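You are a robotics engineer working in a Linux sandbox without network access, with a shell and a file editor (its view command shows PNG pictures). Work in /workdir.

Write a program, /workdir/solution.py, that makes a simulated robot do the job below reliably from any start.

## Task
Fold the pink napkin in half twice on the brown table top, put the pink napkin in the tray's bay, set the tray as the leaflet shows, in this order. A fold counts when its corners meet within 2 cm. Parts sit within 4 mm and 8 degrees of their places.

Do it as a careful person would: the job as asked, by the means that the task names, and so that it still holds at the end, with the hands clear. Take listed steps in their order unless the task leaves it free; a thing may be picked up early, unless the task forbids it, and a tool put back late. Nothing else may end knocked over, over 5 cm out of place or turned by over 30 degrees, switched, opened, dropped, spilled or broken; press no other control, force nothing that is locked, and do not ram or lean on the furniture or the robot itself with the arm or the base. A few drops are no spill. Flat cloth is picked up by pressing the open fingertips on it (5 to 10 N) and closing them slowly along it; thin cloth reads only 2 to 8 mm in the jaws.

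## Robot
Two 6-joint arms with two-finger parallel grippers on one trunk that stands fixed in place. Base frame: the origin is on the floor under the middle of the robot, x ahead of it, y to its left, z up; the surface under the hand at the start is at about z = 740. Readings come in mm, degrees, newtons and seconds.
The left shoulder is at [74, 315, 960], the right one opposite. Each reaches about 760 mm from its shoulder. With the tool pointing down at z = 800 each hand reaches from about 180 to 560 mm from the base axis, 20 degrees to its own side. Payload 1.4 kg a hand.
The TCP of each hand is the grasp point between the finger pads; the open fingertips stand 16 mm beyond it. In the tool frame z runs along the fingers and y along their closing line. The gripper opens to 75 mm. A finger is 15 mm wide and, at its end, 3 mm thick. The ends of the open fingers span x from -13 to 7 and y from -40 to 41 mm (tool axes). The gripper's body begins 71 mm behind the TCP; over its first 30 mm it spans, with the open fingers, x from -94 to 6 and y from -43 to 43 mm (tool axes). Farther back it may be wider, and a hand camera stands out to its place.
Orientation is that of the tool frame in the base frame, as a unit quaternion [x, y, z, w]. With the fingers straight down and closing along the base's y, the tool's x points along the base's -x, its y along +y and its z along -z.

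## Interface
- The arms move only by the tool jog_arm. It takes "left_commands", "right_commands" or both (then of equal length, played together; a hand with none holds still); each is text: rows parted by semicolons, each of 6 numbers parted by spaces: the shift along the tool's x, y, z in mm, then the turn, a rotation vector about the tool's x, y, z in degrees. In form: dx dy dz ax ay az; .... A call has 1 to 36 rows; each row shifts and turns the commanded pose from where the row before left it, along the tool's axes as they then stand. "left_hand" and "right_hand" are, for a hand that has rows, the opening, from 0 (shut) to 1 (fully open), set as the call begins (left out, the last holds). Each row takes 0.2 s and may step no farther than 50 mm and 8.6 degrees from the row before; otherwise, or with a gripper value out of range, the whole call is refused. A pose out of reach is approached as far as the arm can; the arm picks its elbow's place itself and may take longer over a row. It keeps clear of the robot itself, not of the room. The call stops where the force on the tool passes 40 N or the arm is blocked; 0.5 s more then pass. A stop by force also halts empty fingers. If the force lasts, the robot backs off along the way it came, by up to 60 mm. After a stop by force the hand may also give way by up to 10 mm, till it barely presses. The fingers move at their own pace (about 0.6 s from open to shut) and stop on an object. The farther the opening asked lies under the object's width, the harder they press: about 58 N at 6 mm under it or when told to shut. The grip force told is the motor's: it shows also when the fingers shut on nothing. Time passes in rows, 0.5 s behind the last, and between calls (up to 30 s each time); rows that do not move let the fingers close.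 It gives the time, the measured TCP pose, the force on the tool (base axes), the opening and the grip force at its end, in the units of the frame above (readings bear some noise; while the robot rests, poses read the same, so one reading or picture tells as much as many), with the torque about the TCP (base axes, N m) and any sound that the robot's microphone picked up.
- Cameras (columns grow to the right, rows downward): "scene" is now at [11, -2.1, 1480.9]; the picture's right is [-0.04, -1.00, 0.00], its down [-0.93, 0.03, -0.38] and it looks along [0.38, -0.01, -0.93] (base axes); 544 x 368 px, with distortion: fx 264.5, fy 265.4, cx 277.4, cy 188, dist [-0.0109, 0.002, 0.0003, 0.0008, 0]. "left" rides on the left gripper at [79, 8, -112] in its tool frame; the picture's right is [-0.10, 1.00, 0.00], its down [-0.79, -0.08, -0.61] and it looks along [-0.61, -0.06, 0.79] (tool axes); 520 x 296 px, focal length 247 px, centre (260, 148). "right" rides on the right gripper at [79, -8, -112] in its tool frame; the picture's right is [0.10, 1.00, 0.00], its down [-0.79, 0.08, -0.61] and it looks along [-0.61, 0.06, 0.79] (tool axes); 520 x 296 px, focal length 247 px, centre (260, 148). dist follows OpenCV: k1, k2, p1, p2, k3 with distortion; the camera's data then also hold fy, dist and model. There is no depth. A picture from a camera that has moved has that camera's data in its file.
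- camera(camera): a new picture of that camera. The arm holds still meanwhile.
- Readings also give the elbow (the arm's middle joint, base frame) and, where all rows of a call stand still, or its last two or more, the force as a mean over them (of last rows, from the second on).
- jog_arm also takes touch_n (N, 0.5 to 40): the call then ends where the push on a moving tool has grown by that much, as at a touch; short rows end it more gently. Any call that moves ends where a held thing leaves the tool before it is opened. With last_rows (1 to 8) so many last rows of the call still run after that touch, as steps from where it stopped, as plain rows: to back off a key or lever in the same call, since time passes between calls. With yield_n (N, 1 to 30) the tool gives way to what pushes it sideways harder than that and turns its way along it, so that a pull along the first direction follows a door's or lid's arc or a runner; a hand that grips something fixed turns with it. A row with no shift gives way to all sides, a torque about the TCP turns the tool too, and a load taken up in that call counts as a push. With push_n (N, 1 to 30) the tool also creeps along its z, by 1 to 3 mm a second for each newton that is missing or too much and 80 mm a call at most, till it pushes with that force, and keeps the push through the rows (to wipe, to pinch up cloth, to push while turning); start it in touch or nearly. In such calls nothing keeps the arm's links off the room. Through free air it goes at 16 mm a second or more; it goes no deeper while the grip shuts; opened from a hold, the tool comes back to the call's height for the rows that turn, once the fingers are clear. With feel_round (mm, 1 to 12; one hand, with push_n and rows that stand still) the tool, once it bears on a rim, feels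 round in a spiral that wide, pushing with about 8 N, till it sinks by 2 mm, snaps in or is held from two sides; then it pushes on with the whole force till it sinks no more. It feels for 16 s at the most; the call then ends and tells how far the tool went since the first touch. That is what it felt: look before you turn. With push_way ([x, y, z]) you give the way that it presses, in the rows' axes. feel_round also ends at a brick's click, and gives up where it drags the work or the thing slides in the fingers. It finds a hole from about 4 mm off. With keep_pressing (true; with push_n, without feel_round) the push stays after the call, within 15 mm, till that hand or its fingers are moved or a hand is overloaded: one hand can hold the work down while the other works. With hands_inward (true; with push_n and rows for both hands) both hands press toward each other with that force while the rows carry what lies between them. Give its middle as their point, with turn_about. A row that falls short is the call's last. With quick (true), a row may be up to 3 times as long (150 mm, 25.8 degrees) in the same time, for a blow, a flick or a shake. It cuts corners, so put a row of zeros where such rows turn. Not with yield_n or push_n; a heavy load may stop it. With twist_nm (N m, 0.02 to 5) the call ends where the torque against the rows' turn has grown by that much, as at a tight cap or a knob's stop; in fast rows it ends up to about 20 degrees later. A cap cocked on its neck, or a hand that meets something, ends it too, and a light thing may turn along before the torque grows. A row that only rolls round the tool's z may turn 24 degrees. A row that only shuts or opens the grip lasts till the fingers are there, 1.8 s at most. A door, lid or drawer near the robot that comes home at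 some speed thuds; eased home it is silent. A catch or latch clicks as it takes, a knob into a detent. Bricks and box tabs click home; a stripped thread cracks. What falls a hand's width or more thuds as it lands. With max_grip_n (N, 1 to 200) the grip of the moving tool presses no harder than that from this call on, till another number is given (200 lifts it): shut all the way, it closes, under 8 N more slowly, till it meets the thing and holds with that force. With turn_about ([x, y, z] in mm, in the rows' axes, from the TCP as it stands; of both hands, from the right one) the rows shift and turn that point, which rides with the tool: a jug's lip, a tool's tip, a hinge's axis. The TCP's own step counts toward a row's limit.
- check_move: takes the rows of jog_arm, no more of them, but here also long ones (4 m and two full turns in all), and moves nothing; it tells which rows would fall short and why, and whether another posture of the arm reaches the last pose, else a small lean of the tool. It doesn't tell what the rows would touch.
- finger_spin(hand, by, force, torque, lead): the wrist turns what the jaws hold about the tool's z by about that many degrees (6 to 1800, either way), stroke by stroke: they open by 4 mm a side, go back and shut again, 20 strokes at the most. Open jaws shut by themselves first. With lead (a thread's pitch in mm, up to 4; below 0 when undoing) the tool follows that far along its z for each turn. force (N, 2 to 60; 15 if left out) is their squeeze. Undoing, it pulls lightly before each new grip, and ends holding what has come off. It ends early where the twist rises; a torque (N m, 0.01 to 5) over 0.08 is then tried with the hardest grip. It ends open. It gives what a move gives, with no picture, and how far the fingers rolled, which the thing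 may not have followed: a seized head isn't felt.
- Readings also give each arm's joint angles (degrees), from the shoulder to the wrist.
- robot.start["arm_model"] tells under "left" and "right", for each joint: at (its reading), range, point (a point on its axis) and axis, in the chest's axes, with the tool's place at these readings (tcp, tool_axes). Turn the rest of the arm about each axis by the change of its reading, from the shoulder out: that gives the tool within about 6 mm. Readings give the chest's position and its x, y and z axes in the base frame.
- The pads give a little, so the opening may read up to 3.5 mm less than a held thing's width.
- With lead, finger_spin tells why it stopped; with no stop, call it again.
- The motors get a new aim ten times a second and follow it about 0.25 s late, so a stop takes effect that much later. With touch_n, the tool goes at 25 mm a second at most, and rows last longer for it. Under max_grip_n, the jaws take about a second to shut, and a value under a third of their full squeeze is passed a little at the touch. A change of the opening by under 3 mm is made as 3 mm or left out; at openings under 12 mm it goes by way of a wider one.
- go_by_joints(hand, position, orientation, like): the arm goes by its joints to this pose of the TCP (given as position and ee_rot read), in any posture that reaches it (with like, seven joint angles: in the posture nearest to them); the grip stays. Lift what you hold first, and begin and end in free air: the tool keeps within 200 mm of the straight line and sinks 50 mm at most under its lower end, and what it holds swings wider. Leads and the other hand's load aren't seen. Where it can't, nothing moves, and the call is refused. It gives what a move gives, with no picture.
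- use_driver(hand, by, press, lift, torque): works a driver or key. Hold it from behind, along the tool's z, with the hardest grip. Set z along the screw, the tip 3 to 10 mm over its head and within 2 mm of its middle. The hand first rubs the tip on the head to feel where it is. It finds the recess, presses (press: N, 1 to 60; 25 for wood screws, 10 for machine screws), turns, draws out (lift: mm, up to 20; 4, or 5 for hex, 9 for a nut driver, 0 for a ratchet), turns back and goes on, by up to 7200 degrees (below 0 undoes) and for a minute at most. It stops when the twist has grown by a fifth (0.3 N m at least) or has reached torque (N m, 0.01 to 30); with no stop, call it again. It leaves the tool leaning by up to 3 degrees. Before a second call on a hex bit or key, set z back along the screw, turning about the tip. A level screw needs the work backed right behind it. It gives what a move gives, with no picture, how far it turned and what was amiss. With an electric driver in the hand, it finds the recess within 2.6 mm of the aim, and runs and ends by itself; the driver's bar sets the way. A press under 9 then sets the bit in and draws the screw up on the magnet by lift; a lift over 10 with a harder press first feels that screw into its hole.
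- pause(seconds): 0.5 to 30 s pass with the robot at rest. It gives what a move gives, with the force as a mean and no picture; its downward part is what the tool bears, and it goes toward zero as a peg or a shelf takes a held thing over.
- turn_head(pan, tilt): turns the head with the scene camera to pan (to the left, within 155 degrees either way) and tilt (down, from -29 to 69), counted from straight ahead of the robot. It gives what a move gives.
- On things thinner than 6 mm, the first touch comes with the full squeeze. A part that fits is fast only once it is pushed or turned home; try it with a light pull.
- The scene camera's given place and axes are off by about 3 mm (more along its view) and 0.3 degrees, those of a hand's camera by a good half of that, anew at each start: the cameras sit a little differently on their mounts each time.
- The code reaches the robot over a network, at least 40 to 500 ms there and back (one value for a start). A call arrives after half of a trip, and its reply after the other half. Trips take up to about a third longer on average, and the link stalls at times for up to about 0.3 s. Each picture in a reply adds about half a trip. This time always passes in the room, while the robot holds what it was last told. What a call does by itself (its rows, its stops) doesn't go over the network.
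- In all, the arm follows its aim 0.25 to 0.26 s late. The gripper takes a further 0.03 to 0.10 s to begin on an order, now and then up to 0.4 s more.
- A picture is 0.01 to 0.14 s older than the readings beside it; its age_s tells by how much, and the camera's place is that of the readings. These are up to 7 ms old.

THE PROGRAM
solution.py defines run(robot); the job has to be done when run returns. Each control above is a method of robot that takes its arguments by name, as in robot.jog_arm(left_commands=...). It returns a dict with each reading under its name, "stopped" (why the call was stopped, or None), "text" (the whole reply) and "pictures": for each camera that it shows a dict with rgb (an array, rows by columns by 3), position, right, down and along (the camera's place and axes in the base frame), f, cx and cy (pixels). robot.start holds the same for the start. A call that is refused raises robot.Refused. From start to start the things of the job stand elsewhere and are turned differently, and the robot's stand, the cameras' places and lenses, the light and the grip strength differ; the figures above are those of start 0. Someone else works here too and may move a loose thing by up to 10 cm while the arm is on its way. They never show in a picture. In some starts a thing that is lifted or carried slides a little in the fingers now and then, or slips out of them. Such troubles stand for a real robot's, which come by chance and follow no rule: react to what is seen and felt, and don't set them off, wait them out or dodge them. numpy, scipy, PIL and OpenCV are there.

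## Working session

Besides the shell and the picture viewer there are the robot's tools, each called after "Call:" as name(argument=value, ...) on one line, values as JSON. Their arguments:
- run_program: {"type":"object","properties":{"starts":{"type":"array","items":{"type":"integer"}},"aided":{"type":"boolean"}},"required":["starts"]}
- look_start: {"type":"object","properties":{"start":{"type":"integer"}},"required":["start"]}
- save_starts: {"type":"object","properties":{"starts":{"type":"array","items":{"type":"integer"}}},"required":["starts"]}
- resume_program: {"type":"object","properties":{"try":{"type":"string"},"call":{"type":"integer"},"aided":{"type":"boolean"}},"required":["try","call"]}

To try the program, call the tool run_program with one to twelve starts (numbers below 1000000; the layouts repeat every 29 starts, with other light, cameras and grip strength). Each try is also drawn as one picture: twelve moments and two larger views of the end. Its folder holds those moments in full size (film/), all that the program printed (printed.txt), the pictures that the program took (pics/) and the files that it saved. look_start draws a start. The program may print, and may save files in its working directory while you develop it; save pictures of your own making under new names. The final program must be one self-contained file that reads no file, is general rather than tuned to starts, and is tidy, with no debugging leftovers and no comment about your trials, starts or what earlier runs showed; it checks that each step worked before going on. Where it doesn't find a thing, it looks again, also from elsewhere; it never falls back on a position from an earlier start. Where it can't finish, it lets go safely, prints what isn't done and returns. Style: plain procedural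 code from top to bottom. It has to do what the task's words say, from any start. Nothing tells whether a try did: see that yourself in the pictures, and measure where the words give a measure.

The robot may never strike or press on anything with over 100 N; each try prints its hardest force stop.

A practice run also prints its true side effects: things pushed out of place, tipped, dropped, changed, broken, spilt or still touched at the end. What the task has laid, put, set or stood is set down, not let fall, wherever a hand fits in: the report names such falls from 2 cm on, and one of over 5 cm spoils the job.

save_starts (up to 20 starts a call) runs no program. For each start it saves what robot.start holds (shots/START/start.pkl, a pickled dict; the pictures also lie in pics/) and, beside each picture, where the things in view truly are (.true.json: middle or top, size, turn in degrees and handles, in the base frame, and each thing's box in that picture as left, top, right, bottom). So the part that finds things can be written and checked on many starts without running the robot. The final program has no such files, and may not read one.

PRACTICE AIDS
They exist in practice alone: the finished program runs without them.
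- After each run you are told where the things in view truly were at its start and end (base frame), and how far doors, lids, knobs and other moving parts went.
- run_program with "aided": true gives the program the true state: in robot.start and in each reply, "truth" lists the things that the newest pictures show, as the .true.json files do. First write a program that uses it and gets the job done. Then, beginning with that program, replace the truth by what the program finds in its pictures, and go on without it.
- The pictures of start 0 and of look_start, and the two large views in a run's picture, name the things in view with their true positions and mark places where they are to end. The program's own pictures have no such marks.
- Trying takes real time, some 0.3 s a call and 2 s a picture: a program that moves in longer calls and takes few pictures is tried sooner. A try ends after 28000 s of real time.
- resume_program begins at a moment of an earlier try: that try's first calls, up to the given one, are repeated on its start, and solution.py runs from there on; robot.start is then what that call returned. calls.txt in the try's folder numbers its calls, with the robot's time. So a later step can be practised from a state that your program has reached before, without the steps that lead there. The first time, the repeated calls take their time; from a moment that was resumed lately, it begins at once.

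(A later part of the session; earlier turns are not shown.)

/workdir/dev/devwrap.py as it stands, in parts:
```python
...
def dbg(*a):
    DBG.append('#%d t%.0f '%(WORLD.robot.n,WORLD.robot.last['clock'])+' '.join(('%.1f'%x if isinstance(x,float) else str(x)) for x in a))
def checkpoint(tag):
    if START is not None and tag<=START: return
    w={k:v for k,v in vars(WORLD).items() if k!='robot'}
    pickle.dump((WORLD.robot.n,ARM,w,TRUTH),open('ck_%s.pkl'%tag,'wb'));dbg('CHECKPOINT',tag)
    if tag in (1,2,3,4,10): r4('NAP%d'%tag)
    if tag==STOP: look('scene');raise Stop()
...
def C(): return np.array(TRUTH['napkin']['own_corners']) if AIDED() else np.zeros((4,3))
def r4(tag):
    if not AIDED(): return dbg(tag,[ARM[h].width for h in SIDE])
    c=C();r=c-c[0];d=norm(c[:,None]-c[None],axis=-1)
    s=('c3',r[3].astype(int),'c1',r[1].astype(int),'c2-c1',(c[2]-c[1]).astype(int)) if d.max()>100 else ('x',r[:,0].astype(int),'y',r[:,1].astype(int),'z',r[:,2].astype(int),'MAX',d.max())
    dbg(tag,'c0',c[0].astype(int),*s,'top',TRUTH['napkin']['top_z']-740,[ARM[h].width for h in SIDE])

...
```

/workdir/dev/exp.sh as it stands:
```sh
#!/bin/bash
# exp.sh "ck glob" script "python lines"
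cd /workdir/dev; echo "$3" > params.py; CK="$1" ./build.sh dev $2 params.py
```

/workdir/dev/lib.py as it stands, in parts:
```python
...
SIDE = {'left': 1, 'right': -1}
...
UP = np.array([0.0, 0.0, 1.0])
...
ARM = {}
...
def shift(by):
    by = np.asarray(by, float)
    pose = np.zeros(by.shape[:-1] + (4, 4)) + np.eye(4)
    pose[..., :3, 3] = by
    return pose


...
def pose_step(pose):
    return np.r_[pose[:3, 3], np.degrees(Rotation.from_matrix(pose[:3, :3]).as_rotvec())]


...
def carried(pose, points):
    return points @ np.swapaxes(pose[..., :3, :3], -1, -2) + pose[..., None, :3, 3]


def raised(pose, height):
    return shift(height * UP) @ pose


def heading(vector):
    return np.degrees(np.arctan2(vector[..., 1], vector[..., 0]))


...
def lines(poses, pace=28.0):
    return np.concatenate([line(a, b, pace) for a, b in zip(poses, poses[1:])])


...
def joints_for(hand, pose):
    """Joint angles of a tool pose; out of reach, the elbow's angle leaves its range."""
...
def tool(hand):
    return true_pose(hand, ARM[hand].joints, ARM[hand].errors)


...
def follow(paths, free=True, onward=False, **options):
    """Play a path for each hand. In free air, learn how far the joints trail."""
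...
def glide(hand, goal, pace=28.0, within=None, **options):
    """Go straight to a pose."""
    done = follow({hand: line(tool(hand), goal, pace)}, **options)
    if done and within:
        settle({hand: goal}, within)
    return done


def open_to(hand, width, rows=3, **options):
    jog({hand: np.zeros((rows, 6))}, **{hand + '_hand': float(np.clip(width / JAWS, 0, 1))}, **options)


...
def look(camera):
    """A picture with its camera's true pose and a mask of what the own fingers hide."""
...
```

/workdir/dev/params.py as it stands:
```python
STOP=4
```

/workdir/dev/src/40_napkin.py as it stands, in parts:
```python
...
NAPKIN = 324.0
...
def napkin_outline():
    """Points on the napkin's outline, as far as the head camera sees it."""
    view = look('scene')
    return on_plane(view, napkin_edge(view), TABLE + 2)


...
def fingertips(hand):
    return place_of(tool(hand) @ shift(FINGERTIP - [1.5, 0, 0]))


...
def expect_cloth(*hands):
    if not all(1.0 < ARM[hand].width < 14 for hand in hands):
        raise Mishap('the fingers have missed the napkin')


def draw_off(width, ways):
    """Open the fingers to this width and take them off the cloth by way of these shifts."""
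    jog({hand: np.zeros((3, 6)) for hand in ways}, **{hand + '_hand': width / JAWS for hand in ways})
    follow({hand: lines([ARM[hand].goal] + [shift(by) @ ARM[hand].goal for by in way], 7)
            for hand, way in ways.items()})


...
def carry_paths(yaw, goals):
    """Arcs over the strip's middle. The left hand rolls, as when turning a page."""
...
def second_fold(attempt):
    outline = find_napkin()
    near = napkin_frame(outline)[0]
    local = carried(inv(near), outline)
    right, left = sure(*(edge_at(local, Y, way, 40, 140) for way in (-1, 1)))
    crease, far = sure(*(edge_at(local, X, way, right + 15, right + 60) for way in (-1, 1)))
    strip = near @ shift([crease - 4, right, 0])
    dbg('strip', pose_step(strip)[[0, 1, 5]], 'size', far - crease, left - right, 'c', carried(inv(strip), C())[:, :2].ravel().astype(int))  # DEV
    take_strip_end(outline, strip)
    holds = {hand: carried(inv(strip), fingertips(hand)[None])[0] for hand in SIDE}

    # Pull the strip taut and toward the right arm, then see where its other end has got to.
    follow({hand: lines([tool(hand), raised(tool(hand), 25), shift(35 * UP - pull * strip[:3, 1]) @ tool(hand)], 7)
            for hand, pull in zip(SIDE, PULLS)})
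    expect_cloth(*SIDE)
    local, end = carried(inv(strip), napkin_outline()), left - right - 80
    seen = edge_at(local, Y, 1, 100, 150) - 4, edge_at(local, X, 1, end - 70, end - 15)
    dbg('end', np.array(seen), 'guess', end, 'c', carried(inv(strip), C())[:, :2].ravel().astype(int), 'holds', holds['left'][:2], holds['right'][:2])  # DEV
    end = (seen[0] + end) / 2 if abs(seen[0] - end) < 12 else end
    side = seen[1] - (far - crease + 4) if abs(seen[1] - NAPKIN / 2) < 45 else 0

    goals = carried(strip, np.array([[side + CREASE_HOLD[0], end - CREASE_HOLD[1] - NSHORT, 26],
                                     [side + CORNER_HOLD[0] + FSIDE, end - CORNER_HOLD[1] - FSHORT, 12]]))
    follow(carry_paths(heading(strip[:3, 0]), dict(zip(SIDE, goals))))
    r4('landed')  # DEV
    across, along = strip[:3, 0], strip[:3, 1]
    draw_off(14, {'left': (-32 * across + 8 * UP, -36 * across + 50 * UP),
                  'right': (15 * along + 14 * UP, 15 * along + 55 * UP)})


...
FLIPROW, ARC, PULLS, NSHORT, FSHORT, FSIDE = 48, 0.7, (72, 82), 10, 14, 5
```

```bash
cd /workdir/dev; cat src/38_survey.py devwrap.py
```

```text
# ---------------------------------------------------------------- finding the things

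# Coloured bands of the things: the tints against the table's, and from what height to what height.
BANDS = {'bottle': [((-0.44, -0.04, -0.38), 50, 122), ((0.11, -0.3, 0.0), 138, 182)],
         'sleeve': [((0.33, -0.04, -0.3), 30, 44)],
         'vase': [((-0.29, 0.22, 0.15), 12, 78)],
         'block': [((0.04, -0.18, 0.25), 25, 43)],
         'flute': [((-0.21, 0.16, -0.55), 118, 118)],
         'rose': [((0.55, 0.2, -0.15), 106, 110), ((-0.3, -0.03, -0.15), 4, 90)]}
LYING_BANDS = {**BANDS, 'sleeve': [((0.25, -0.04, 0.0), 8, 40)],
               'flute': [((-0.22, 0.17, 0.45), 12, 106)] + BANDS['flute']}
KINDS = ('bottle', 'sleeve', 'vase', 'block', 'flute', 'flute', 'rose')


def table_cells(size):
    return cells(WORLD.table[:2] - TABLE_HALF + 12, WORLD.table[:2] + TABLE_HALF - 12, size).reshape(-1, 3)


def likeness(view, colour):
    """How much each pixel has this colour, from 0 for the table's own colour to 1."""
    if not hasattr(view, 'tints'):
        spots = table_cells(12)
        pixels = project(view, spots[gap_to_fittings(spots + 5 * UP) > 10])[None]
        bare = sample(view.hidden | napkin_mask(view), pixels, 1.0)[0] == 0
        view.tints = tints(view)
        if bare.sum() > 12:
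            WORLD.wood[view.camera] = np.median(sample(view.tints, pixels)[0][bare], 0)
        view.tints -= WORLD.wood.get(view.camera, WORLD.wood['scene'])
    weights = np.array([1, 1, 0.3])
    return np.clip(1.2 - 1.3 * norm((view.tints - colour) * weights, axis=-1) / norm(colour * weights), 0, 1)


def colour_scores(views, kind, poses):
    """How well the pictures show a thing's colours at each pose, and other colours beside it."""
    axes, total = poses[:, None, :3, 2], 0
    bands = (BANDS if poses[0, 2, 2] > 0.8 else LYING_BANDS)[kind]
    for colour, low, high in bands:
        z = np.linspace(low, high, int((high - low) / 16) + 1 + (high > low))[:, None]
        middles, radius, found, seen = place_of(poses)[:, None] + z * axes, radius_at(kind, z), 0, 0
        for view in views:
            side = unit(np.cross(axes, place_of(view.pose) - middles))
            ways = np.array([0 * side, side, -side, np.cross(side, axes), np.cross(axes, side)])
            inside = project(view, middles + 0.55 * radius * ways)
            beside = project(view, middles + (radius + 7) * ways[1:3])
            image = likeness(view, colour) * ~view.hidden
            weight = 1 - sample(view.hidden, inside, 1.0).mean(0)
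            found += (sample(image, inside).mean(0) - 0.8 * weight * sample(image, beside).mean(0)).mean(1)
            seen += weight.mean(1)
        total += found / (seen + 0.3)
    return total / len(bands)


def lying_pose(kind, point, yaw, along=0.5):
    """A thing on its side with its top toward a heading and this share of its length over a point."""
    slope = 7.0 if kind == 'rose' else 0.0
    rest = 9.5 if kind == 'rose' else max(radius for _, radius in PROFILE[kind])
    middle = point + (0.5 - along) * height_of(kind) * level(yaw) + rest * UP
    return shift(middle) @ turn(Z, yaw) @ turn(Y, 90 - slope) @ shift([0, 0, -height_of(kind) / 2])


def lying_candidates(views, kind, spots):
    """Poses on the side that have the first coloured band where that colour shows most."""
    colour, low, high = LYING_BANDS[kind][0]
    along = (low + high) / 2 / height_of(kind)
    lifted = spots + radius_at(kind, (low + high) / 2) * UP
    shown = sum(sample(likeness(view, colour) * ~view.hidden, project(view, lifted)) for view in views)
    spots = spots[np.argsort(-shown)[:250]]
    return np.concatenate([lying_pose(kind, spots, yaw, along) for yaw in np.arange(0.0, 360, 6)])


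def surface_points(thing):
    heights = np.linspace(0, height_of(thing.kind), int(height_of(thing.kind) / 12) + 2)[:, None, None]
    return carried(thing.pose, radius_at(thing.kind, heights) * level(np.arange(0, 360, 30)) + heights * UP)


def hide(view, things):
    """The view with these things masked."""
    slices = [rings[k:k + 2].reshape(-1, 3) for rings in map(surface_points, things) for k in range(len(rings) - 1)]
    return Record(**{**vars(view), 'hidden': view.hidden | covered(view, slices, 1)})


def middle_of(thing):
    return place_of(thing.pose @ shift([0, 0, height_of(thing.kind) / 2]))


def upright(thing):
    return thing.pose[2, 2] > 0.8


def loose_things():
    return [thing for thing in WORLD.things if thing.seat is None]


def forget(thing):
    WORLD.things = [other for other in WORLD.things if other is not thing]


def refit(views, thing, off=7):
    """Fit a thing that rests on the table or, less evenly, on the tray. Gives how well its outline agrees."""
    rough = ground_at(surface_points(thing)).any()
    spread = [off, off, 2 + 4 * rough, 0.5 + 4 * rough, 0.5 + 4 * rough, 0.5 if upright(thing) else 5]
    pose, agree = fit_thing(views, thing, thing.pose, spread, shift(middle_of(thing)))
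    if agree > 0.3:
        thing.pose = pose
    return agree


def search(views, kind, spots):
    """The thing that the pictures show best. One that has been upset may lie on its side."""
    choices = [] if kind == 'rose' else [shift(spots)]
    if kind == 'rose' or (WORLD.surveyed and kind != 'block'):
        choices.append(lying_candidates(views, kind, spots))
    found = []
    for poses in choices:
        scores = colour_scores(views, kind, poses)
        thing = Record(kind=kind, pose=poses[scores.argmax()], score=scores.max(), seat=None, agree=0, shown=0)
        if kind != 'block':
            thing.agree = np.nan_to_num(refit(views, thing))
        found.append(thing)
    return max(found, key=lambda thing: thing.score + thing.agree)


def find_things(views, known):
    """Add what is missing to the things known, the clearest first. Gives whether all were seen."""
    WORLD.things, kinds, views = list(known), list(KINDS), [hide(view, known) for view in views]
    for thing in known:
        kinds.remove(thing.kind)
    for kind in kinds:
        spots = table_cells(4)
        if WORLD.surveyed and kind != 'block':
            spots += ground_at(spots)[:, None] * UP
        above = spots + (20 if WORLD.surveyed else 10) * UP
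        gaps = [gap_to_fittings(above)] + [gap_to_thing(thing, above) for thing in WORLD.things]
        thing = search(views, kind, spots[np.min(gaps, 0) > (-4 if kind == 'rose' else 4)])
        if thing.score > (0.4 if upright(thing) else 0.2):
            WORLD.things.append(thing)
            views = [hide(view, [thing]) for view in views]
    return len(WORLD.things) == len(KINDS)


def showing(view, thing):
    """How well a picture shows a thing at or just beside its place."""
    beside = cells((-8, -8), (8, 8), 4).reshape(-1, 3) - TABLE * UP
    return colour_scores([view], thing.kind, shift(beside) @ thing.pose).max()


def find_tray_again(scene):
    tray, agree = fit_tray(scene, WORLD.tray, hide(scene, WORLD.things).hidden)
    if agree > 70:
        WORLD.tray = levelled(tray)
    else:
        find_fittings(scene)
    for thing in WORLD.things:
        if thing.seat is not None:
            thing.pose = WORLD.tray @ thing.seat


def tours(known):
    """Lists of (target, yaw, pitch) for closer looks: at what has been found anew, then all over."""
    if known and len(WORLD.things) == len(KINDS):
        yield [(middle_of(thing), yaw, pitch) for thing in WORLD.things[len(known):]
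               for yaw, pitch in ((0, -10), (50, 25), (-50, 25))]
    for stops in (((-250, 355, 0, -10), (0, 335, 0, 0), (-170, 5, 0, 0)),
                  ((-130, 315, 50, 20), (-130, 235, -50, 20)),
                  ((-100, -250, 0, 10), (-100, -350, 45, 25))):
        yield [(WORLD.table + [x, y, 30], yaw, pitch) for x, y, yaw, pitch in stops]


def survey(anew=False):
    """Look whether all stands where it was, and find what does not from several sides."""
    park_both()
    scene = look('scene')
    find_tray_again(scene)
    known = [thing for thing in WORLD.things
             if thing.seat is not None or (not anew and showing(scene, thing) > 0.5 * thing.shown - 0.05)]
    if len(known) < len(KINDS):
        dbg('survey lost', *['%s %.2f/%.2f' % (t.kind[:2], showing(scene, t), t.shown) for t in WORLD.things if known and not any(t is k for k in known)])  # DEV
        views = [scene]
        find_things(views, known)
        for tour in tours(known):
            for target, yaw, pitch in tour:
                hand = 'left' if target[1] > WORLD.table[1] - 150 else 'right'
                views += filter(None, [peek(hand, target, yaw, pitch, distance=400, slant=24)])
            park_both()
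            if find_things(views, known):
                break
        tell_things()  # DEV
    WORLD.surveyed = True
    for thing in WORLD.things:
        thing.shown = showing(scene, thing)

# ================= DEV
import pickle, time, copy, traceback
np.set_printoptions(precision=1,suppress=True,linewidth=170)
class Stop(Exception): pass
STOP=99;START=None
LOG=[];TRUTH={};LASTT=[]
class Proxy:
    def __init__(s,r):
        s.r=r;s.start=r.start;s.Refused=r.Refused;s.n=0;s.note('start',{},dict(r.start))
    def note(s,name,kw,r):
        r={k:v for k,v in r.items()}
        if 'clock' in r: s.last=r
        if r.get('truth'): LASTT[:]=r['truth']
        for t in r.get('truth') or []:
            k=t['name'].split()[-1];c=t.get('centre',t.get('top'))
            if k=='flute':
                ks=[q for q in ('flute','flute2') if q in TRUTH]
                d=[norm(np.subtract(TRUTH[q]['centre'],c)) for q in ks]
                k=ks[int(np.argmin(d))] if d and (min(d)<60 or len(d)==2) else ('flute2' if d else 'flute')
            TRUTH[k]=t
        LOG.append((name,kw,r,copy.deepcopy(ARM)))
    def __getattr__(s,name):
        def f(**kw):
            s.n+=1
            try: r=getattr(s.r,name)(**kw)
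            except s.Refused as e:
                s.n-=1;LOG.append((name,kw,{'refused':str(e)},None));dbg('REFUSED',name,str(e)[:150]);raise
            s.note(name,kw,r)
            if r.get('stopped'): dbg('STOPPED',r['stopped'],{k:v for k,v in kw.items() if 'comm' not in k})
            return r
        return f
DBG=[]
def dbg(*a):
    DBG.append('#%d t%.0f '%(WORLD.robot.n,WORLD.robot.last['clock'])+' '.join(('%.1f'%x if isinstance(x,float) else str(x)) for x in a))
def checkpoint(tag):
    if START is not None and tag<=START: return
    w={k:v for k,v in vars(WORLD).items() if k!='robot'}
    pickle.dump((WORLD.robot.n,ARM,w,TRUTH),open('ck_%s.pkl'%tag,'wb'));dbg('CHECKPOINT',tag)
    if tag in (1,2,3,4,10): r4('NAP%d'%tag)
    if tag==STOP: look('scene');raise Stop()
def truth_world():
    WORLD.things=[]
    for k,t in TRUTH.items():
        kind=k.rstrip('2');c=np.array(t.get('centre',t.get('top')))
        if kind in PROFILE:
            WORLD.things.append(Record(kind=kind,pose=shift(c)@turn(Z,t['yaw'])@turn(Y,t['tilt'])@shift([0,0,-height_of(kind)/2])))
        if kind=='tray': WORLD.tray=shift([*c[:2],TABLE])@turn(Z,t['yaw']+90)
        if kind=='leaflet': WORLD.leaflet=shift([*c[:2],TABLE])@turn(Z,t['yaw']+90)@shift([-96,0,0])
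_run=globals().get('run')
def run(robot):
    WORLD.robot=Proxy(robot)
    if START is not None:
        global get_ready,persist
        _persist=persist;n=[0]
        def get_ready(): restore()
        def persist(a,*k):
            n[0]+=1
            if n[0]>START: return _persist(a,*k)
    try: (globals().get('body') or _run)(WORLD.robot)
    except Stop: pass
    except Exception: dbg('EXC',*[l.strip()[:110] for l in traceback.format_exc().split('\n') if l.strip() and not set(l.strip())<=set('~^')][-3:])
    finally:
        pickle.dump(LOG,open('log.pkl','wb'));open('dbg.txt','w').write('\n'.join(DBG)+'\n')
LAYOUT={(603,378):0,(278,215):1,(583,229):2,(562,297):3,(503,307):4,(424,164):5,(528,261):6,(493,328):7,(749,272):8,(621,155):9,(356,279):10,(326,409):11,(502,239):12,(342,347):13,(661,153):14,(300,249):15,(758,259):16,(437,183):17,(525,255):18,(363,192):19,(657,259):20,(432,391):21,(733,363):22,(296,235):23,(618,318):24,(591,390):25,(444,197):26,(335,436):27,(672,304):28}
def layout():
    c=TRUTH['bottle']['centre'][:2];return LAYOUT[min(LAYOUT,key=lambda k:norm(np.subtract(k,c)))]
def nap(tag=''):
    t=TRUTH['napkin'];c=np.array(t['own_corners']);dbg(tag,'NAP',c.astype(int).tolist(),'top',t['top_z'],'open',t['lies_open']);return c
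def restore():
    import base64
    st=WORLD.robot.start;cks=[pickle.loads(base64.b64decode(c)) for c in CK]
    n,arm,w,t=min(cks,key=lambda c:sum(norm(place_of(chain(h,c[1][h].joints)[-1])-st[h+'_position']) for h in SIDE) if 'left_position' in st else 0)
    for a in arm.values():
        pass
    ARM.update(arm);vars(WORLD).update(w);TRUTH.update(t);WORLD.robot.n=n
def gaps(tag=''):
    T=nap(tag);d=norm(T[:,None,:2]-T[None,:,:2],axis=-1);dbg('GAPS',d[np.triu_indices(4,1)].round())
def C(): return np.array(TRUTH['napkin']['own_corners']) if AIDED() else np.zeros((4,3))
def r4(tag):
    if not AIDED(): return dbg(tag,[ARM[h].width for h in SIDE])
    c=C();r=c-c[0];d=norm(c[:,None]-c[None],axis=-1)
    s=('c3',r[3].astype(int),'c1',r[1].astype(int),'c2-c1',(c[2]-c[1]).astype(int)) if d.max()>100 else ('x',r[:,0].astype(int),'y',r[:,1].astype(int),'z',r[:,2].astype(int),'MAX',d.max())
    dbg(tag,'c0',c[0].astype(int),*s,'top',TRUTH['napkin']['top_z']-740,[ARM[h].width for h in SIDE])

def true_c(kind,near):
    c=[t for t in LASTT if t['name'].split()[-1]==kind]
    return min(c,key=lambda t:norm(np.subtract(t['centre'],near))) if c else None
def tell_left(thing,pose,agree,seat):
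    t=true_c(thing.kind,middle_of(thing)) if AIDED() else None
    o=['left',thing.kind,'%.2f'%agree,I(place_of(thing.pose-pose))]
    if t is not None: o+=['true',I(np.array(t['centre'])-middle_of(Record(kind=thing.kind,pose=pose))),'t%d'%t['tilt']]
    dbg(*o)
def AIDED(): return bool(TRUTH)
def tell_things():
    o=[]
    for t in WORLD.things:
        if t.seat is None:
            c=middle_of(t);d=min([norm((np.array(u['centre'])-c)[:2]) for k,u in TRUTH.items() if k.rstrip('2')==t.kind],default=-1)
            o.append('%s%s %d/%d %s'%(t.kind[:2],'' if upright(t) else '_',100*t.score,100*t.agree,('%d'%d if d<9 else '!!%d'%d)))
    dbg(len(WORLD.things),' | '.join(o))
def show_plan(thing,p):
    dbg('plan',p.hand,thing.kind,'h%d p%d w%d'%(p.grip[2,3],round(np.degrees(np.arccos(-p.grip[2,2]))),p.width),I(place_of(p.take)[:2]),'to',I(place_of(p.goal)[:2]),'room %d'%p.room)
def true_hole(step):
    T=TRUTH['tray'];return place_of(shift([*T['centre'][:2],TABLE])@turn(Z,T['yaw']+90)@shift([HOLE_X,HOLES[step.hole][0],8+step.rim]))
def true_rel(step):
    est=load_pose('right');h=height_of(step.kind)/2
    t=true_c(step.kind,place_of(est)+h*UP)
    if t is None: return np.full(3,99.),-1
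    return np.array(t['centre'])-h*est[:3,2]-true_hole(step),t['tilt']
def I(v): return ','.join('%d'%round(x) for x in v)
def tell_aim(step,mouth,ahead):
    if not AIDED(): return
    rel,tilt=true_rel(step);dbg('AIM err',I(foot('right')-mouth-step.beyond*ahead-rel),'t%d'%tilt)
def tell_depth(tag,step,mouth,aim=None):
    o='%s %d'%(tag,mouth[2]-foot('right')[2])
    if aim is not None: o+='[%s]'%I((foot('right')-place_of(aim))[:2])
    if AIDED() and LOOKS:
        look('right');rel,tilt=true_rel(step);o+='(%s t%d)'%(I(rel),tilt)
    dbg('D',o)
LOOKS=False
```

```bash
cd /workdir/runs; for s in 116 119 131 130 138; do echo == $s; grep -vE "cal |fittings|  lags|plan |confirm|gripped|load |^#[0-9]+ t[0-9]+ 7 |still|left " 066_start$s/dbg.txt | cut -c1-200; done; ls 066_start116
```

```text
== 116
#23 t53 survey lost
#46 t111 CHECKPOINT 0
#82 t187 line [308.7 109.4  -0.9] 315.6
#82 t187 lay [520.  106.1  -0.9] [0 0] 0 -301.0
#94 t222 pinched c0 [285 271 741] c3 [276  -5   0] c1 [ -10 -322    0] c2-c1 [287  -7   1] top 28.0 [2.3, 2.3]
#96 t231 hang c0 [247 269 958] c3 [  10   13 -192] c1 [ -35 -311   18] c2-c1 [  24    4 -229] top 281.0 [2.3, 2.3]
#97 t238 laid c0 [489 264 741] c3 [-191   14    0] c1 [   1 -320    0] c2-c1 [-215   11    0] top 29.0 [2.3, 2.3]
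#99 t242 CHECKPOINT 1
#99 t242 NAP1 c0 [485 261 741] c3 [-187   17    0] c1 [   2 -316    0] c2-c1 [-212   10    0] top 17.0 [16.5, 16.2]
#105 t258 line [445.4 102.8  -3.6] 317.7 depth 261.9
#105 t258 lay [381.6 130.9  -3.6] [0 0] 30 220.0
#120 t296 pinched c0 [467 261 756] c3 [-135   17  -15] c1 [   2 -318  -15] c2-c1 [-176   14    0] top 30.0 [1.7, 2.3]
#121 t303 hang c0 [633 286 757] c3 [ -1 -12  -3] c1 [ -16 -318   -7] c2-c1 [-38  -8  -7] top 165.0 [1.7, 2.3]
#122 t310 laid c0 [541 292 742] c3 [-3 -8 -1] c1 [ -19 -318    0] c2-c1 [ -5 -10   0] top 26.0 [1.7, 2.3]
#124 t315 CHECKPOINT 2
#124 t315 NAP2 c0 [541 292 742] c3 [-3 -8 -1] c1 [ -19 -318    0] c2-c1 [ -6 -10   0] top 16.0 [15.8, 16.2]
#129 t329 strip [367.  -28.4  -2.4] size 151.9 322.9 c [160 327 154   8 149  -1 157 319]
#138 t348 crease c0 [539 293 742] c3 [-2 -8 -1] c1 [ -10 -317    0] c2-c1 [ -5 -11   0] top 26.0 [2.0, 16.2]
#147 t372 corner c0 [538 292 742] c3 [-3 -8 -1] c1 [ -12 -310   22] c2-c1 [-7 -4  6] top 31.0 [2.0, 2.0]
#149 t377 end [182.6 144.8] guess 242.9 c [140 242 153 -62 148 -69 139 233] holds [23.6 31.4] [123.5  24.6]
#151 t386 landed c0 [522 198 742] x [  0  -3 -11  -3] y [  0 -28 -32  -8] z [ 0 33 42 -1] MAX 53.9 top 44.0 [2.0, 2.0]
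#153 t391 CHECKPOINT 3
#153 t391 NAP3 c0 [522 198 742] x [ 0  0  3 -3] y [ 0 14  7 -8] z [ 0 -1  2 -1] MAX 22.2 top 26.0 [13.9, 13.9]
#159 t403 quarter [441.8  52.2 740. ] 163.5 162.0
#170 t435 scooped c0 [522 198 742] x [ 0  0  3 -4] y [ 0 13  4 -8] z [ 0 -1  2 -1] MAX 21.4 top 32.0 [0.0, 3.6]
#174 t449 there c0 [ 453 -161  750] x [ 0  1  2 -3] y [ 0  3 -5 -7] z [ 0  1  1 -1] MAX 11.0 top 43.0 [0.0, 3.3]
#176 t454 CHECKPOINT 4
#176 t454 NAP4 c0 [ 453 -161  750] x [ 0  1  2 -3] y [ 0  3 -5 -7] z [ 0  1  1 -1] MAX 11.0 top 33.0 [0.0, 16.2]
== 119
#23 t49 survey lost
#46 t106 CHECKPOINT 0
#132 t250 line [258.   67.2  -1.2] 316.8
#132 t250 lay [519.9  61.9  -1.2] [0 0] 0 -301.0
#150 t287 pinched c0 [243 223 741] c3 [265  -3   0] c1 [  -9 -321    0] c2-c1 [276  -6   1] top 37.0 [8.7, 2.2]
#152 t296 hang c0 [233 220 972] c3 [  39   15 -199] c1 [   6 -308   -5] c2-c1 [  -1   12 -225] top 285.0 [8.7, 2.2]
#153 t304 laid c0 [495 216 742] c3 [-207    9   -1] c1 [  -7 -321    0] c2-c1 [-221    8   -1] top 27.0 [8.7, 2.2]
#155 t308 CHECKPOINT 1
#155 t308 NAP1 c0 [499 216 741] c3 [-211    9    0] c1 [ -11 -321    0] c2-c1 [-221    8    0] top 15.0 [15.5, 16.4]
#161 t321 line [435.3  60.5  -3.1] 317.5 depth 268.0
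#161 t321 lay [381.4  87.5  -3.1] [0 0] 30 213.6
#173 t352 pinched c0 [483 216 741] c3 [-167   10    0] c1 [  -3 -319    0] c2-c1 [-189    6    0] top 30.0 [1.9, 2.2]
#174 t358 hang c0 [621 232 753] c3 [-17  -5  -2] c1 [ -34 -317    2] c2-c1 [-5 -9 -6] top 166.0 [1.9, 2.2]
#175 t365 laid c0 [540 242 742] c3 [-1 -9 -1] c1 [ -14 -320    1] c2-c1 [-3 -6  0] top 18.0 [1.9, 2.2]
#177 t370 CHECKPOINT 2
#177 t370 NAP2 c0 [540 241 742] c3 [-1 -8 -1] c1 [ -14 -319    1] c2-c1 [-3 -6  0] top 13.0 [15.8, 16.1]
#182 t383 strip [371.1 -70.4  -1.8] size 149.4 321.4 c [159 316 155  -2 152  -8 158 308]
#192 t402 crease c0 [537 241 742] c3 [ 0 -9 -1] c1 [  -9 -320    0] c2-c1 [-3 -7  0] top 24.0 [1.9, 16.1]
#204 t428 corner c0 [536 239 742] c3 [-1 -7 -1] c1 [ -12 -305   31] c2-c1 [-5 -4  2] top 35.0 [1.9, 2.2]
#206 t432 end [189.7 148.5] guess 241.4 c [145 230 152 -72 148 -76 145 223] holds [25.8 31.5] [124.1  26.8]
#208 t440 landed c0 [530 148 742] x [  0 -10 -16  -2] y [  0 -32 -36  -7] z [ 0 39 43 -1] MAX 58.3 top 45.0 [1.9, 1.9]
#210 t445 CHECKPOINT 3
#210 t445 NAP3 c0 [533 150 742] x [ 0 -9 -4 -2] y [ 0 13  8 -7] z [ 0 -1  8 -1] MAX 21.2 top 24.0 [13.9, 13.9]
#216 t457 quarter [449.6  10.4 740. ] 159.9 159.0
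#226 t484 scooped c0 [533 150 742] x [ 0 -8 -3 -2] y [ 0 12  5 -7] z [ 0 -1  4 -1] MAX 19.9 top 33.0 [0.0, 3.7]
#230 t498 there c0 [ 409 -208  750] x [ 0 -2 -2 -2] y [ 0  4 -2 -5] z [ 0  0  1 -1] MAX 9.1 top 41.0 [0.0, 3.4]
#232 t503 CHECKPOINT 4
#232 t503 NAP4 c0 [ 409 -208  750] x [ 0 -2 -2 -2] y [ 0  4 -1 -5] z [ 0  0  1 -1] MAX 9.1 top 30.0 [0.0, 16.4]
== 131
#23 t59 survey lost
#46 t118 CHECKPOINT 0
#74 t166 line [245.1  15.1  -1.7] 318.4
#74 t166 lay [520.1  15.   -1.7] [0 0] 0 -301.0
#87 t201 pinched c0 [220 168 741] c3 [272   3   0] c1 [  -5 -317    0] c2-c1 [279  -3   2] top 29.0 [1.8, 2.1]
#89 t210 hang c0 [223 171 960] c3 [  -6   12 -196] c1 [  10 -307   11] c2-c1 [  -1    8 -222] top 280.0 [1.8, 2.1]
#90 t218 laid c0 [491 163 742] c3 [-193   21   -1] c1 [  -1 -316   -1] c2-c1 [-215   15    0] top 29.0 [1.8, 2.1]
#92 t222 CHECKPOINT 1
#92 t222 NAP1 c0 [487 160 742] c3 [-188   23   -1] c1 [   1 -314   -1] c2-c1 [-213   16    0] top 18.0 [15.7, 16.1]
#98 t240 line [445.7  12.3  -4.1] 320.5 depth 262.3
#98 t240 lay [381.3  33.   -4.1] [-6  0] 30 220.0
#113 t279 pinched c0 [469 162 743] c3 [-151   20   -2] c1 [   4 -314   -2] c2-c1 [-179   11    0] top 25.0 [2.1, 2.1]
#114 t285 hang c0 [620 177 769] c3 [ -6  -2 -12] c1 [  -4 -316   -9] c2-c1 [-34  -7  -6] top 173.0 [2.1, 2.1]
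#115 t292 laid c0 [530 182 743] c3 [10 -1 -2] c1 [ -12 -314   -1] c2-c1 [-3 -7  1] top 20.0 [2.1, 2.1]
#117 t297 CHECKPOINT 2
#117 t297 NAP2 c0 [530 182 743] c3 [10 -1 -2] c1 [ -12 -314   -1] c2-c1 [-3 -7  1] top 15.0 [16.1, 16.1]
#122 t311 strip [ 360.  -122.9   -4. ] size 155.0 319.5 c [148 316 158   2 155  -5 158 315]
#134 t335 crease c0 [529 181 743] c3 [ 9 -1 -2] c1 [ -13 -315   -1] c2-c1 [-4 -8  0] top 24.0 [1.8, 16.1]
#142 t358 corner c0 [528 179 743] c3 [ 9 -1 -2] c1 [ -14 -299   32] c2-c1 [-4 -4  2] top 37.0 [1.8, 2.1]
#144 t362 end [227.9 147.8] guess 239.5 c [135 229 152 -69 147 -73 144 228] holds [24.5 32.4] [126.1  28.2]
#146 t371 landed c0 [515  84 743] x [  0  -7 -11   9] y [  0 -23 -27  -2] z [ 0 37 43 -2] MAX 55.2 top 46.0 [1.8, 2.1]
#148 t376 CHECKPOINT 3
#148 t376 NAP3 c0 [514  84 742] x [ 0 -7 -3  9] y [ 0 14  9 -2] z [ 0 -1  3 -1] MAX 22.6 top 29.0 [13.6, 14.0]
#154 t388 quarter [438.5 -54.6 740. ] 157.0 156.1
#168 t423 scooped c0 [513  84 742] x [ 0 -6 -2 10] y [ 0 14  0 -2] z [ 0 -1  2 -1] MAX 22.6 top 34.0 [0.0, 2.8]
#172 t437 there c0 [ 397 -260  750] x [ 0 -2  6  7] y [  0   2 -20   1] z [ 0  0  2 -1] MAX 23.5 top 41.0 [0.0, 2.8]
#174 t442 CHECKPOINT 4
#174 t442 NAP4 c0 [ 397 -260  750] x [ 0 -2  7  7] y [  0   2 -19   1] z [ 0  0  2 -1] MAX 22.9 top 39.0 [0.0, 15.7]
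== 130
#23 t55 survey lost
#46 t115 CHECKPOINT 0
#84 t177 line [409.3 -91.3  -0.7] 317.7
#84 t177 lay [589.  -93.6   0. ] [-25  10] 0 -301.0
#96 t212 pinched c0 [387  71 741] c3 [280 -48   0] c1 [  -2 -319    0] c2-c1 [222 -45   2] top 32.0 [1.9, 2.2]
#98 t221 hang c0 [319  55 973] c3 [   1   -1 -222] c1 [ -24 -301   -2] c2-c1 [  16  -20 -207] top 278.0 [1.9, 2.2]
#99 t229 laid c0 [563  69 741] c3 [-208  -15    0] c1 [  -5 -318    4] c2-c1 [-193  -20   -4] top 31.0 [1.9, 2.2]
#101 t238 CHECKPOINT 1
#101 t238 NAP1 c0 [561  66 741] c3 [-206  -13    0] c1 [   3 -319    2] c2-c1 [-199  -17   -2] top 16.0 [15.5, 16.3]
#107 t252 line [ 521.3 -106.9    1.8] 320.6 depth 261.7
#107 t252 CROWDED 30
#109 t252 line [ 521.3 -106.9    1.8] 320.6 depth 261.8
#109 t252 CROWDED 55
#163 t367 line [ 521.3 -106.9    1.8] 320.6 depth 261.7
#163 t367 lay [379.3 -87.4   1.8] [10  0] 30 220.0
#177 t404 pinched c0 [534  70 743] c3 [-155  -14   -2] c1 [  19 -314   -1] c2-c1 [-165  -23   -1] top 28.0 [2.2, 2.2]
#178 t411 hang c0 [584  98 773] c3 [-22 -16 -10] c1 [  40 -316  -15] c2-c1 [-21 -17  -8] top 171.0 [2.2, 2.2]
#179 t418 laid c0 [504  97 741] c3 [  9 -12   0] c1 [  23 -319    3] c2-c1 [  2 -14  -1] top 22.0 [2.2, 2.2]
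#181 t427 CHECKPOINT 2
#181 t427 NAP2 c0 [505  97 741] c3 [  9 -11   0] c1 [  21 -319    3] c2-c1 [  2 -14  -1] top 14.0 [16.3, 16.3]
#186 t442 strip [ 374.4 -243.     2.8] size 154.1 321.9 c [146 333 152  13 153   0 155 321]
#196 t464 crease c0 [505  97 741] c3 [  9 -11   0] c1 [  22 -319    3] c2-c1 [  1 -14  -2] top 25.0 [1.9, 16.3]
#204 t486 corner c0 [505  94 741] c3 [  9 -12   0] c1 [  19 -308   22] c2-c1 [ 0 -8  7] top 33.0 [1.9, 1.9]
#206 t491 end [241.1 165.6] guess 241.9 c [154 247 140 -51 139 -59 162 235] holds [23.4 31.7] [125.4  24.6]
#210 t501 landed c0 [515  20 741] c3 [ 10 -17   0] c1 [ 13 -67  60] c2-c1 [-1 -5 11] top 72.0 [1.9, 1.9]
#214 t506 CHECKPOINT 3
#214 t506 NAP3 c0 [515  20 741] x [ 0  7 13 10] y [  0 -31 -37 -17] z [0 1 2 0] MAX 39.3 top 42.0 [13.7, 14.1]
#220 t520 quarter [ 454.8 -164.4  740. ] 159.3 171.0
#233 t553 scooped c0 [515  20 741] x [ 0  8 13 10] y [  0 -32 -38 -17] z [0 1 2 0] MAX 40.2 top 39.0 [0.0, 3.0]
#237 t566 there c0 [ 538 -323  749] x [ 0  7 11  8] y [  0 -37 -45 -13] z [0 1 2 0] MAX 46.4 top 47.0 [0.0, 3.0]
#239 t572 CHECKPOINT 4
#239 t572 NAP4 c0 [ 538 -323  749] x [ 0  7 11  7] y [  0 -37 -45 -13] z [0 1 2 0] MAX 46.4 top 47.0 [0.0, 16.3]
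== 138
#23 t52 survey lost
#46 t112 CHECKPOINT 0
#109 t225 line [415.2 112.   -1. ] 317.2
#109 t225 lay [593.  108.8   0. ] [0 0] 0 -301.0
#124 t261 pinched c0 [385 274 741] c3 [279  -8   0] c1 [  -8 -323    0] c2-c1 [285  -9   1] top 29.0 [2.2, 1.9]
#126 t270 hang c0 [310 268 971] c3 [  11   -6 -224] c1 [  -1 -314   -1] c2-c1 [   9  -14 -223] top 279.0 [2.2, 1.9]
#127 t278 laid c0 [566 267 741] c3 [-222  -17    0] c1 [  -6 -319    1] c2-c1 [-203  -21   -1] top 30.0 [2.2, 1.9]
#129 t282 CHECKPOINT 1
#129 t282 NAP1 c0 [558 265 741] c3 [-214  -15    0] c1 [  10 -318    1] c2-c1 [-211  -20   -1] top 17.0 [16.4, 15.8]
#135 t296 line [515.3  95.5   2.1] 320.6 depth 270.1
#135 t296 lay [379.2 114.5   2.1] [ 0 10] 30 220.0
#146 t327 pinched c0 [544 265 741] c3 [-180  -29    0] c1 [  12 -320    1] c2-c1 [-154  -30   -1] top 29.0 [2.2, 2.2]
#147 t334 hang c0 [599 293 756] c3 [ -4 -11  -4] c1 [  24 -316   -7] c2-c1 [-32 -18   1] top 167.0 [2.2, 2.2]
#148 t341 laid c0 [512 286 741] c3 [ 1 -9  0] c1 [  14 -317    1] c2-c1 [ -6 -15   0] top 29.0 [2.2, 2.2]
#150 t346 CHECKPOINT 2
#150 t346 NAP2 c0 [512 285 741] c3 [ 1 -8  0] c1 [  14 -316    1] c2-c1 [ -6 -15   0] top 15.0 [16.4, 16.1]
#155 t360 strip [375.6 -47.1   2.3] size 153.4 324.8 c [149 326 150  10 144  -4 150 318]
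#164 t380 crease c0 [510 285 741] c3 [ 1 -8  0] c1 [  19 -317    1] c2-c1 [ -6 -14   0] top 27.0 [1.9, 16.1]
#172 t404 corner c0 [508 284 741] c3 [ 1 -8  0] c1 [  20 -308   24] c2-c1 [-7 -5  5] top 34.0 [1.9, 1.9]
#174 t408 end [133.6   nan] guess 244.8 c [130 240 150 -64 143 -70 130 231] holds [26.3 32.6] [124.4  24.6]
#176 t417 landed c0 [502 194 744] x [ 0  8 -1  1] y [  0 -23 -32  -9] z [ 0 35 40 -3] MAX 51.2 top 47.0 [1.9, 1.9]
#178 t422 CHECKPOINT 3
#178 t422 NAP3 c0 [502 194 741] x [ 0 -8 -2  1] y [  0  45  34 -10] z [0 0 0 0] MAX 55.7 top 21.0 [13.9, 13.9]
#184 t434 quarter [438.3  54.3 740. ] 166.2 174.6
#198 t469 scooped c0 [502 194 741] x [ 0 -9 -3  1] y [  0  45  34 -10] z [0 0 0 0] MAX 55.9 top 32.0 [0.0, 3.7]
#202 t483 there c0 [ 537 -159  749] x [ 0 -5  0  0] y [  0  36  25 -10] z [0 0 0 0] MAX 46.3 top 43.0 [0.0, 3.4]
#204 t488 CHECKPOINT 4
#204 t488 NAP4 c0 [ 537 -159  749] x [ 0 -5  0  0] y [  0  36  25 -10] z [0 0 0 0] MAX 46.3 top 31.0 [0.0, 16.4]
calls.txt
ck_0.pkl
ck_1.pkl
ck_2.pkl
ck_3.pkl
ck_4.pkl
dbg.txt
film
film.png
log.pkl
pics
printed.txt
solution.py
```

```bash
cd /workdir/runs; grep -hE "SHORT|STOPPED" 066_start*/dbg.txt | cut -c1-260; for s in 135 121 142; do echo == $s; grep -E "strip|crease|corner| end |landed|NAP[234]|scooped|STOPPED" 066_start$s/dbg.txt | cut -c1-200; done; ls 066_start116/film 066_start116/pics | head -40; cat ../dev/mont.py; grep -c . 066_start116/calls.txt
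```

```text
#133 t341 STOPPED stopped in row 6 (left hand): the force on the tool passed its limit at 40 N (the readings are from after the stop); the commanded pose is now the measured one {}
#134 t342 STOPPED stopped in row 2 (left hand): the force on the tool passed its limit at 40 N (the readings are from after the stop); the commanded pose is now the measured one {}
#192 t493 STOPPED stopped in row 9 (right hand): the force on the tool passed its limit at 40 N (the readings are from after the stop); the commanded pose is now the measured one {}
#208 t499 SHORT ["left hand out of reach, approached as far as the arm can: row 12 (row 12: the arm would meet the robot's body; short by 11.0 mm and 8.0 degrees)"]
#209 t500 SHORT ["left hand out of reach, approached as far as the arm can: row 12 (row 12: the arm would meet the robot's body; short by 11.0 mm and 8.0 degrees)"]
#212 t504 SHORT ["left hand out of reach, approached as far as the arm can: row 1 (row 1: the arm would meet the robot's body; short by 22.0 mm and 6.0 degrees)"]
#213 t505 SHORT ["left hand out of reach, approached as far as the arm can: row 1 (row 1: the arm would meet the robot's body; short by 22.0 mm and 6.0 degrees)"]
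#136 t380 SHORT ["left hand out of reach, approached as far as the arm can: row 11 (row 11: the arm would meet the robot's body; short by 8.0 mm and 7.0 degrees)"]
#137 t381 SHORT ["left hand out of reach, approached as far as the arm can: row 11 (row 11: the arm would meet the robot's body; short by 8.0 mm and 7.0 degrees)"]
#140 t384 SHORT ["left hand out of reach, approached as far as the arm can: row 1 (row 1: the arm would meet the robot's body; short by 18.0 mm and 6.0 degrees)"]
#141 t384 SHORT ["left hand out of reach, approached as far as the arm can: row 1 (row 1: the arm would meet the robot's body; short by 18.0 mm and 6.0 degrees)"]
#159 t373 STOPPED stopped in row 7 (left hand): the force on the tool passed its limit at 40 N (the readings are from after the stop); the commanded pose is now the measured one {}
== 135
#108 t306 NAP2 c0 [518  82 742] c3 [ 2 -5 -1] c1 [   6 -318    0] c2-c1 [-2 -8  0] top 13.0 [15.9, 16.2]
#113 t325 strip [ 372.5 -244.2    0.9] size 155.9 321.7 c [150 323 151   5 149  -2 152 318]
#124 t347 crease c0 [515  81 742] c3 [ 2 -6 -1] c1 [   9 -319    0] c2-c1 [-3 -9  0] top 28.0 [1.9, 16.2]
#132 t369 corner c0 [514  77 742] c3 [ 1 -6 -1] c1 [   5 -303   29] c2-c1 [-2 -4  2] top 36.0 [1.9, 2.2]
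#134 t373 end [240.9 154.9] guess 241.7 c [146 241 137 -57 135 -60 147 235] holds [23.7 29.6] [125.1  28. ]
#138 t381 landed c0 [519  -4 742] c3 [ 1 -7 -1] c1 [ -7 -62  72] c2-c1 [-3 -4  4] top 78.0 [1.9, 2.2]
#142 t385 NAP3 c0 [519  -4 742] x [  0 -13 -11   1] y [  0 -17 -22  -7] z [ 0  1  1 -1] MAX 24.6 top 52.0 [13.8, 14.0]
#163 t434 scooped c0 [519  -3 742] x [  0 -12 -11   0] y [  0 -17 -22  -7] z [ 0  1  1 -1] MAX 24.6 top 26.0 [0.0, 4.1]
#169 t452 NAP4 c0 [ 453 -336  750] x [  0 -11  -9  -2] y [  0 -28 -35  -4] z [ 0  1  2 -1] MAX 36.2 top 31.0 [0.0, 15.7]
== 121
#146 t371 NAP2 c0 [539 130 741] c3 [-13 -30   0] c1 [  14 -320    2] c2-c1 [-3 -7  0] top 13.0 [16.3, 16.3]
#151 t386 strip [ 397.3 -202.7    2.8] size 152.8 319.3 c [157 325 156   5 152  -1 143 296]
#160 t407 crease c0 [539 129 741] c3 [-13 -29   0] c1 [  11 -321    1] c2-c1 [-5 -8  1] top 24.0 [1.9, 16.3]
#169 t433 corner c0 [535 126 741] c3 [-13 -28   0] c1 [  15 -304   34] c2-c1 [-6 -7  3] top 40.0 [1.9, 1.9]
#171 t437 end [233.2 149.9] guess 239.3 c [147 238 149 -62 142 -68 132 211] holds [27.7 29.7] [129.9  29.3]
#173 t447 landed c0 [535  42 741] x [  0  -4 -10 -14] y [  0 -39 -44 -28] z [ 0 35 42  0] MAX 61.6 top 43.0 [1.9, 1.9]
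#175 t452 NAP3 c0 [536  43 741] x [  0  -7  -3 -15] y [  0  -1  -8 -28] z [ 0  1  3 -1] MAX 31.8 top 23.0 [13.8, 14.1]
#192 t493 STOPPED stopped in row 9 (right hand): the force on the tool passed its limit at 40 N (the readings are from after the stop); the commanded pose is now the measured one {}
#197 t500 scooped c0 [535  47 741] x [  0  -7  -1 -14] y [  0  -1 -12 -28] z [ 0  1  3 -1] MAX 31.3 top 27.0 [0.0, 2.9]
#203 t520 NAP4 c0 [ 448 -288  750] x [ 0 -6 -2 -1] y [  0  -1 -11  -5] z [ 0  1  2 -1] MAX 11.4 top 30.0 [0.0, 15.7]
== 142
#118 t302 NAP2 c0 [525 133 750] c3 [-30 -10  -9] c1 [  -1 -315   -8] c2-c1 [ 0 -8  0] top 20.0 [16.2, 16.2]
#123 t318 strip [ 369.1 -185.3   -0.2] size 151.4 318.2 c [154 318 154   3 154  -4 124 308]
#134 t342 crease c0 [524 133 752] c3 [-30 -10 -11] c1 [  -2 -317  -10] c2-c1 [-1 -8 -1] top 25.0 [2.0, 16.2]
#142 t365 corner c0 [518 131 759] c3 [-24  -9 -18] c1 [   2 -304   12] c2-c1 [-1 -4  4] top 36.0 [2.0, 2.2]
#144 t370 end [227.8 146.1] guess 238.2 c [141 233 152 -68 151 -73 142 228] holds [25.6 32.4] [125.  26.]
#146 t380 landed c0 [518  42 741] x [  0 -13 -14   0] y [  0 -33 -37  -6] z [ 0 35 41  0] MAX 57.0 top 47.0 [1.7, 2.2]
#148 t385 NAP3 c0 [517  42 741] x [  0 -21 -11   1] y [ 0  4  5 -6] z [0 0 0 0] MAX 24.2 top 24.0 [13.7, 14.0]
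#168 t434 scooped c0 [517  42 741] x [  0 -20 -10   0] y [ 0  0  2 -6] z [0 1 1 0] MAX 20.9 top 30.0 [0.0, 3.9]
#174 t454 NAP4 c0 [ 449 -292  750] x [  0 -12  -4  -1] y [  0 -22 -22  -2] z [ 0  1  1 -1] MAX 25.1 top 36.0 [0.0, 15.7]
066_start116/film:
00_0s.png
01_22s.png
02_59s.png
03_95s.png
04_135s.png
05_174s.png
06_218s.png
07_259s.png
08_329s.png
09_377s.png
10_444s.png
11_455s.png

066_start116/pics:
000_left.json
000_left.png
000_right.json
000_right.png
000_scene.json
000_scene.png
006_scene.json
006_scene.png
007_scene.json
007_scene.png
009_left.json
009_left.png
012_left.json
012_left.png
014_left.json
014_left.png
017_left.json
017_left.png
020_left.json
020_left.png
022_left.json
022_left.png
025_left.json
025_left.png
029_scene.json
import sys, cv2, numpy as np
def mont(files, cols, out, scale=1.0, crop=None):
    ims=[]
    for f in files:
        im=cv2.imread(f) if isinstance(f,str) else f
        if crop: im=im[crop[1]:crop[3],crop[0]:crop[2]]
        im=cv2.resize(im,None,fx=scale,fy=scale,interpolation=cv2.INTER_CUBIC)
        ims.append(im)
    h=max(i.shape[0] for i in ims); w=max(i.shape[1] for i in ims)
    rows=(len(ims)+cols-1)//cols
    M=np.zeros((rows*h,cols*w,3),np.uint8)
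    for k,im in enumerate(ims):
        M[k//cols*h:k//cols*h+im.shape[0],k%cols*w:k%cols*w+im.shape[1]]=im
    cv2.imwrite(out,M)
if __name__=='__main__':
    mont(sys.argv[4:],int(sys.argv[2]),sys.argv[1],float(sys.argv[3]))
177
```

```bash
cd /workdir/dev; cp -r src src_066; python3 - <<'E'
p='src/40_napkin.py';s=open(p).read()
s=s.replace("""    follow({hand: lines([tool(hand), raised(tool(hand), 25), shift(35 * UP - pull * strip[:3, 1]) @ tool(hand)], 7)
            for hand, pull in zip(SIDE, PULLS)})
    expect_cloth(*SIDE)
    local, end = carried(inv(strip), napkin_outline()), left - right - 80
""","""    pull = np.clip(strip[1, 3] + NAPKIN - 110, 22, 110)
    follow({hand: lines([tool(hand), raised(tool(hand), 25), shift(35 * UP - (pull + more) * strip[:3, 1]) @ tool(hand)], 7)
            for hand, more in zip(SIDE, (0, 10))})
    expect_cloth(*SIDE)
    local, end = carried(inv(strip), napkin_outline()), left - right - pull - 13
""")
s=s.replace("""    follow(carry_paths(heading(strip[:3, 0]), dict(zip(SIDE, goals))))
    r4('landed')  # DEV
    across, along = strip[:3, 0], strip[:3, 1]
    draw_off(14, {'left': (-32 * across + 8 * UP, -36 * across + 50 * UP),
                  'right': (15 * along + 14 * UP, 15 * along + 55 * UP)})
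""","""    paths = carry_paths(heading(strip[:3, 0]), dict(zip(SIDE, goals)))
    across, along = strip[:3, 0], strip[:3, 1]
    follow({hand: path[:-5] for hand, path in paths.items()})
    look('right'), look('left'), look('scene'), r4('hover')
    follow({hand: path[-5:] for hand, path in paths.items()})
    look('right'), look('left'), look('scene'), r4('landed')
    dbg('tips', fingertips('right') - C()[0], fingertips('left') - C()[0], pose_step(tool('right')), joints_for('right', tool('right')))
    checkpoint('L')
    open_to('right', 24)
    look('right'), look('left'), r4('opened')
    for k in range(4):
        glide('right', raised(ARM['right'].goal, 11), 7)
        look('right'), look('left'), r4('rise')
    draw_off(14, {'left': (-32 * across + 8 * UP, -36 * across + 50 * UP)})
""")
open(p,'w').write(s)
E
sed -i "s/    if START is not None and tag<=START: return/    if START is not None and isinstance(tag,int) and tag<=START: return/" devwrap.py
./exp.sh "066_start116/ck_2.pkl" none.py "START=2;STOP=3"
```

```text
(no output)
```

Call:
resume_program(try="066_start116", call=124, aided=true)

```text
start 116: the program ran to its end; ended at 405 s after 51 calls; force stops 0; side effects: none; picture: runs/067_start116/film.png
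truly, at the start (base frame, mm): pink napkin middle [425.0, 104.0, 740.0], its own corners [[260.0, 274.0, 741.0], [258.0, -50.0, 741.0], [581.0, -59.0, 742.0], [584.0, 265.0, 741.0]], 100% lying open; brown table top top [590.0, 100.0, 740.0], turned -90.0 degrees; tray's bay top [365.0, -225.0, 748.0], turned -90.0 degrees; toasting flute middle [416.0, 327.0, 799.0], turned -170.0 degrees; copper bottle sleeve middle [311.0, 423.0, 762.0], turned -159.0 degrees; slim vase middle [288.0, 340.0, 782.0], turned -84.0 degrees; toasting flute middle [604.0, 490.0, 799.0], turned 100.0 degrees; small sparkling wine bottle middle [603.0, 378.0, 832.0], turned 172.0 degrees; silk rose middle [280.0, 249.0, 750.0], turned 36.0 degrees; rose block middle [410.0, 485.0, 761.0], turned -90.0 degrees; oak toast tray middle [400.0, -225.0, 754.0], turned -90.0 degrees
truly, at the end (base frame, mm): pink napkin middle [428.0, 85.0, 745.0], its own corners [[515.0, 156.0, 742.0], [486.0, 169.0, 741.0], [502.0, 161.0, 742.0], [512.0, 148.0, 741.0]], 26% lying open; brown table top top [590.0, 100.0, 740.0], turned -90.0 degrees; toasting flute middle [416.0, 327.0, 799.0], turned -170.0 degrees; toasting flute middle [604.0, 490.0, 799.0], turned 100.0 degrees; small sparkling wine bottle middle [603.0, 378.0, 832.0], turned 172.0 degrees; silk rose middle [512.0, 394.0, 749.0], turned -178.0 degrees; leaflet middle [774.0, 107.0, 873.0], turned -97.0 degrees; oak toast tray middle [400.0, -225.0, 754.0], turned -90.0 degrees; rose block middle [410.0, 485.0, 761.0], turned -90.0 degrees
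```

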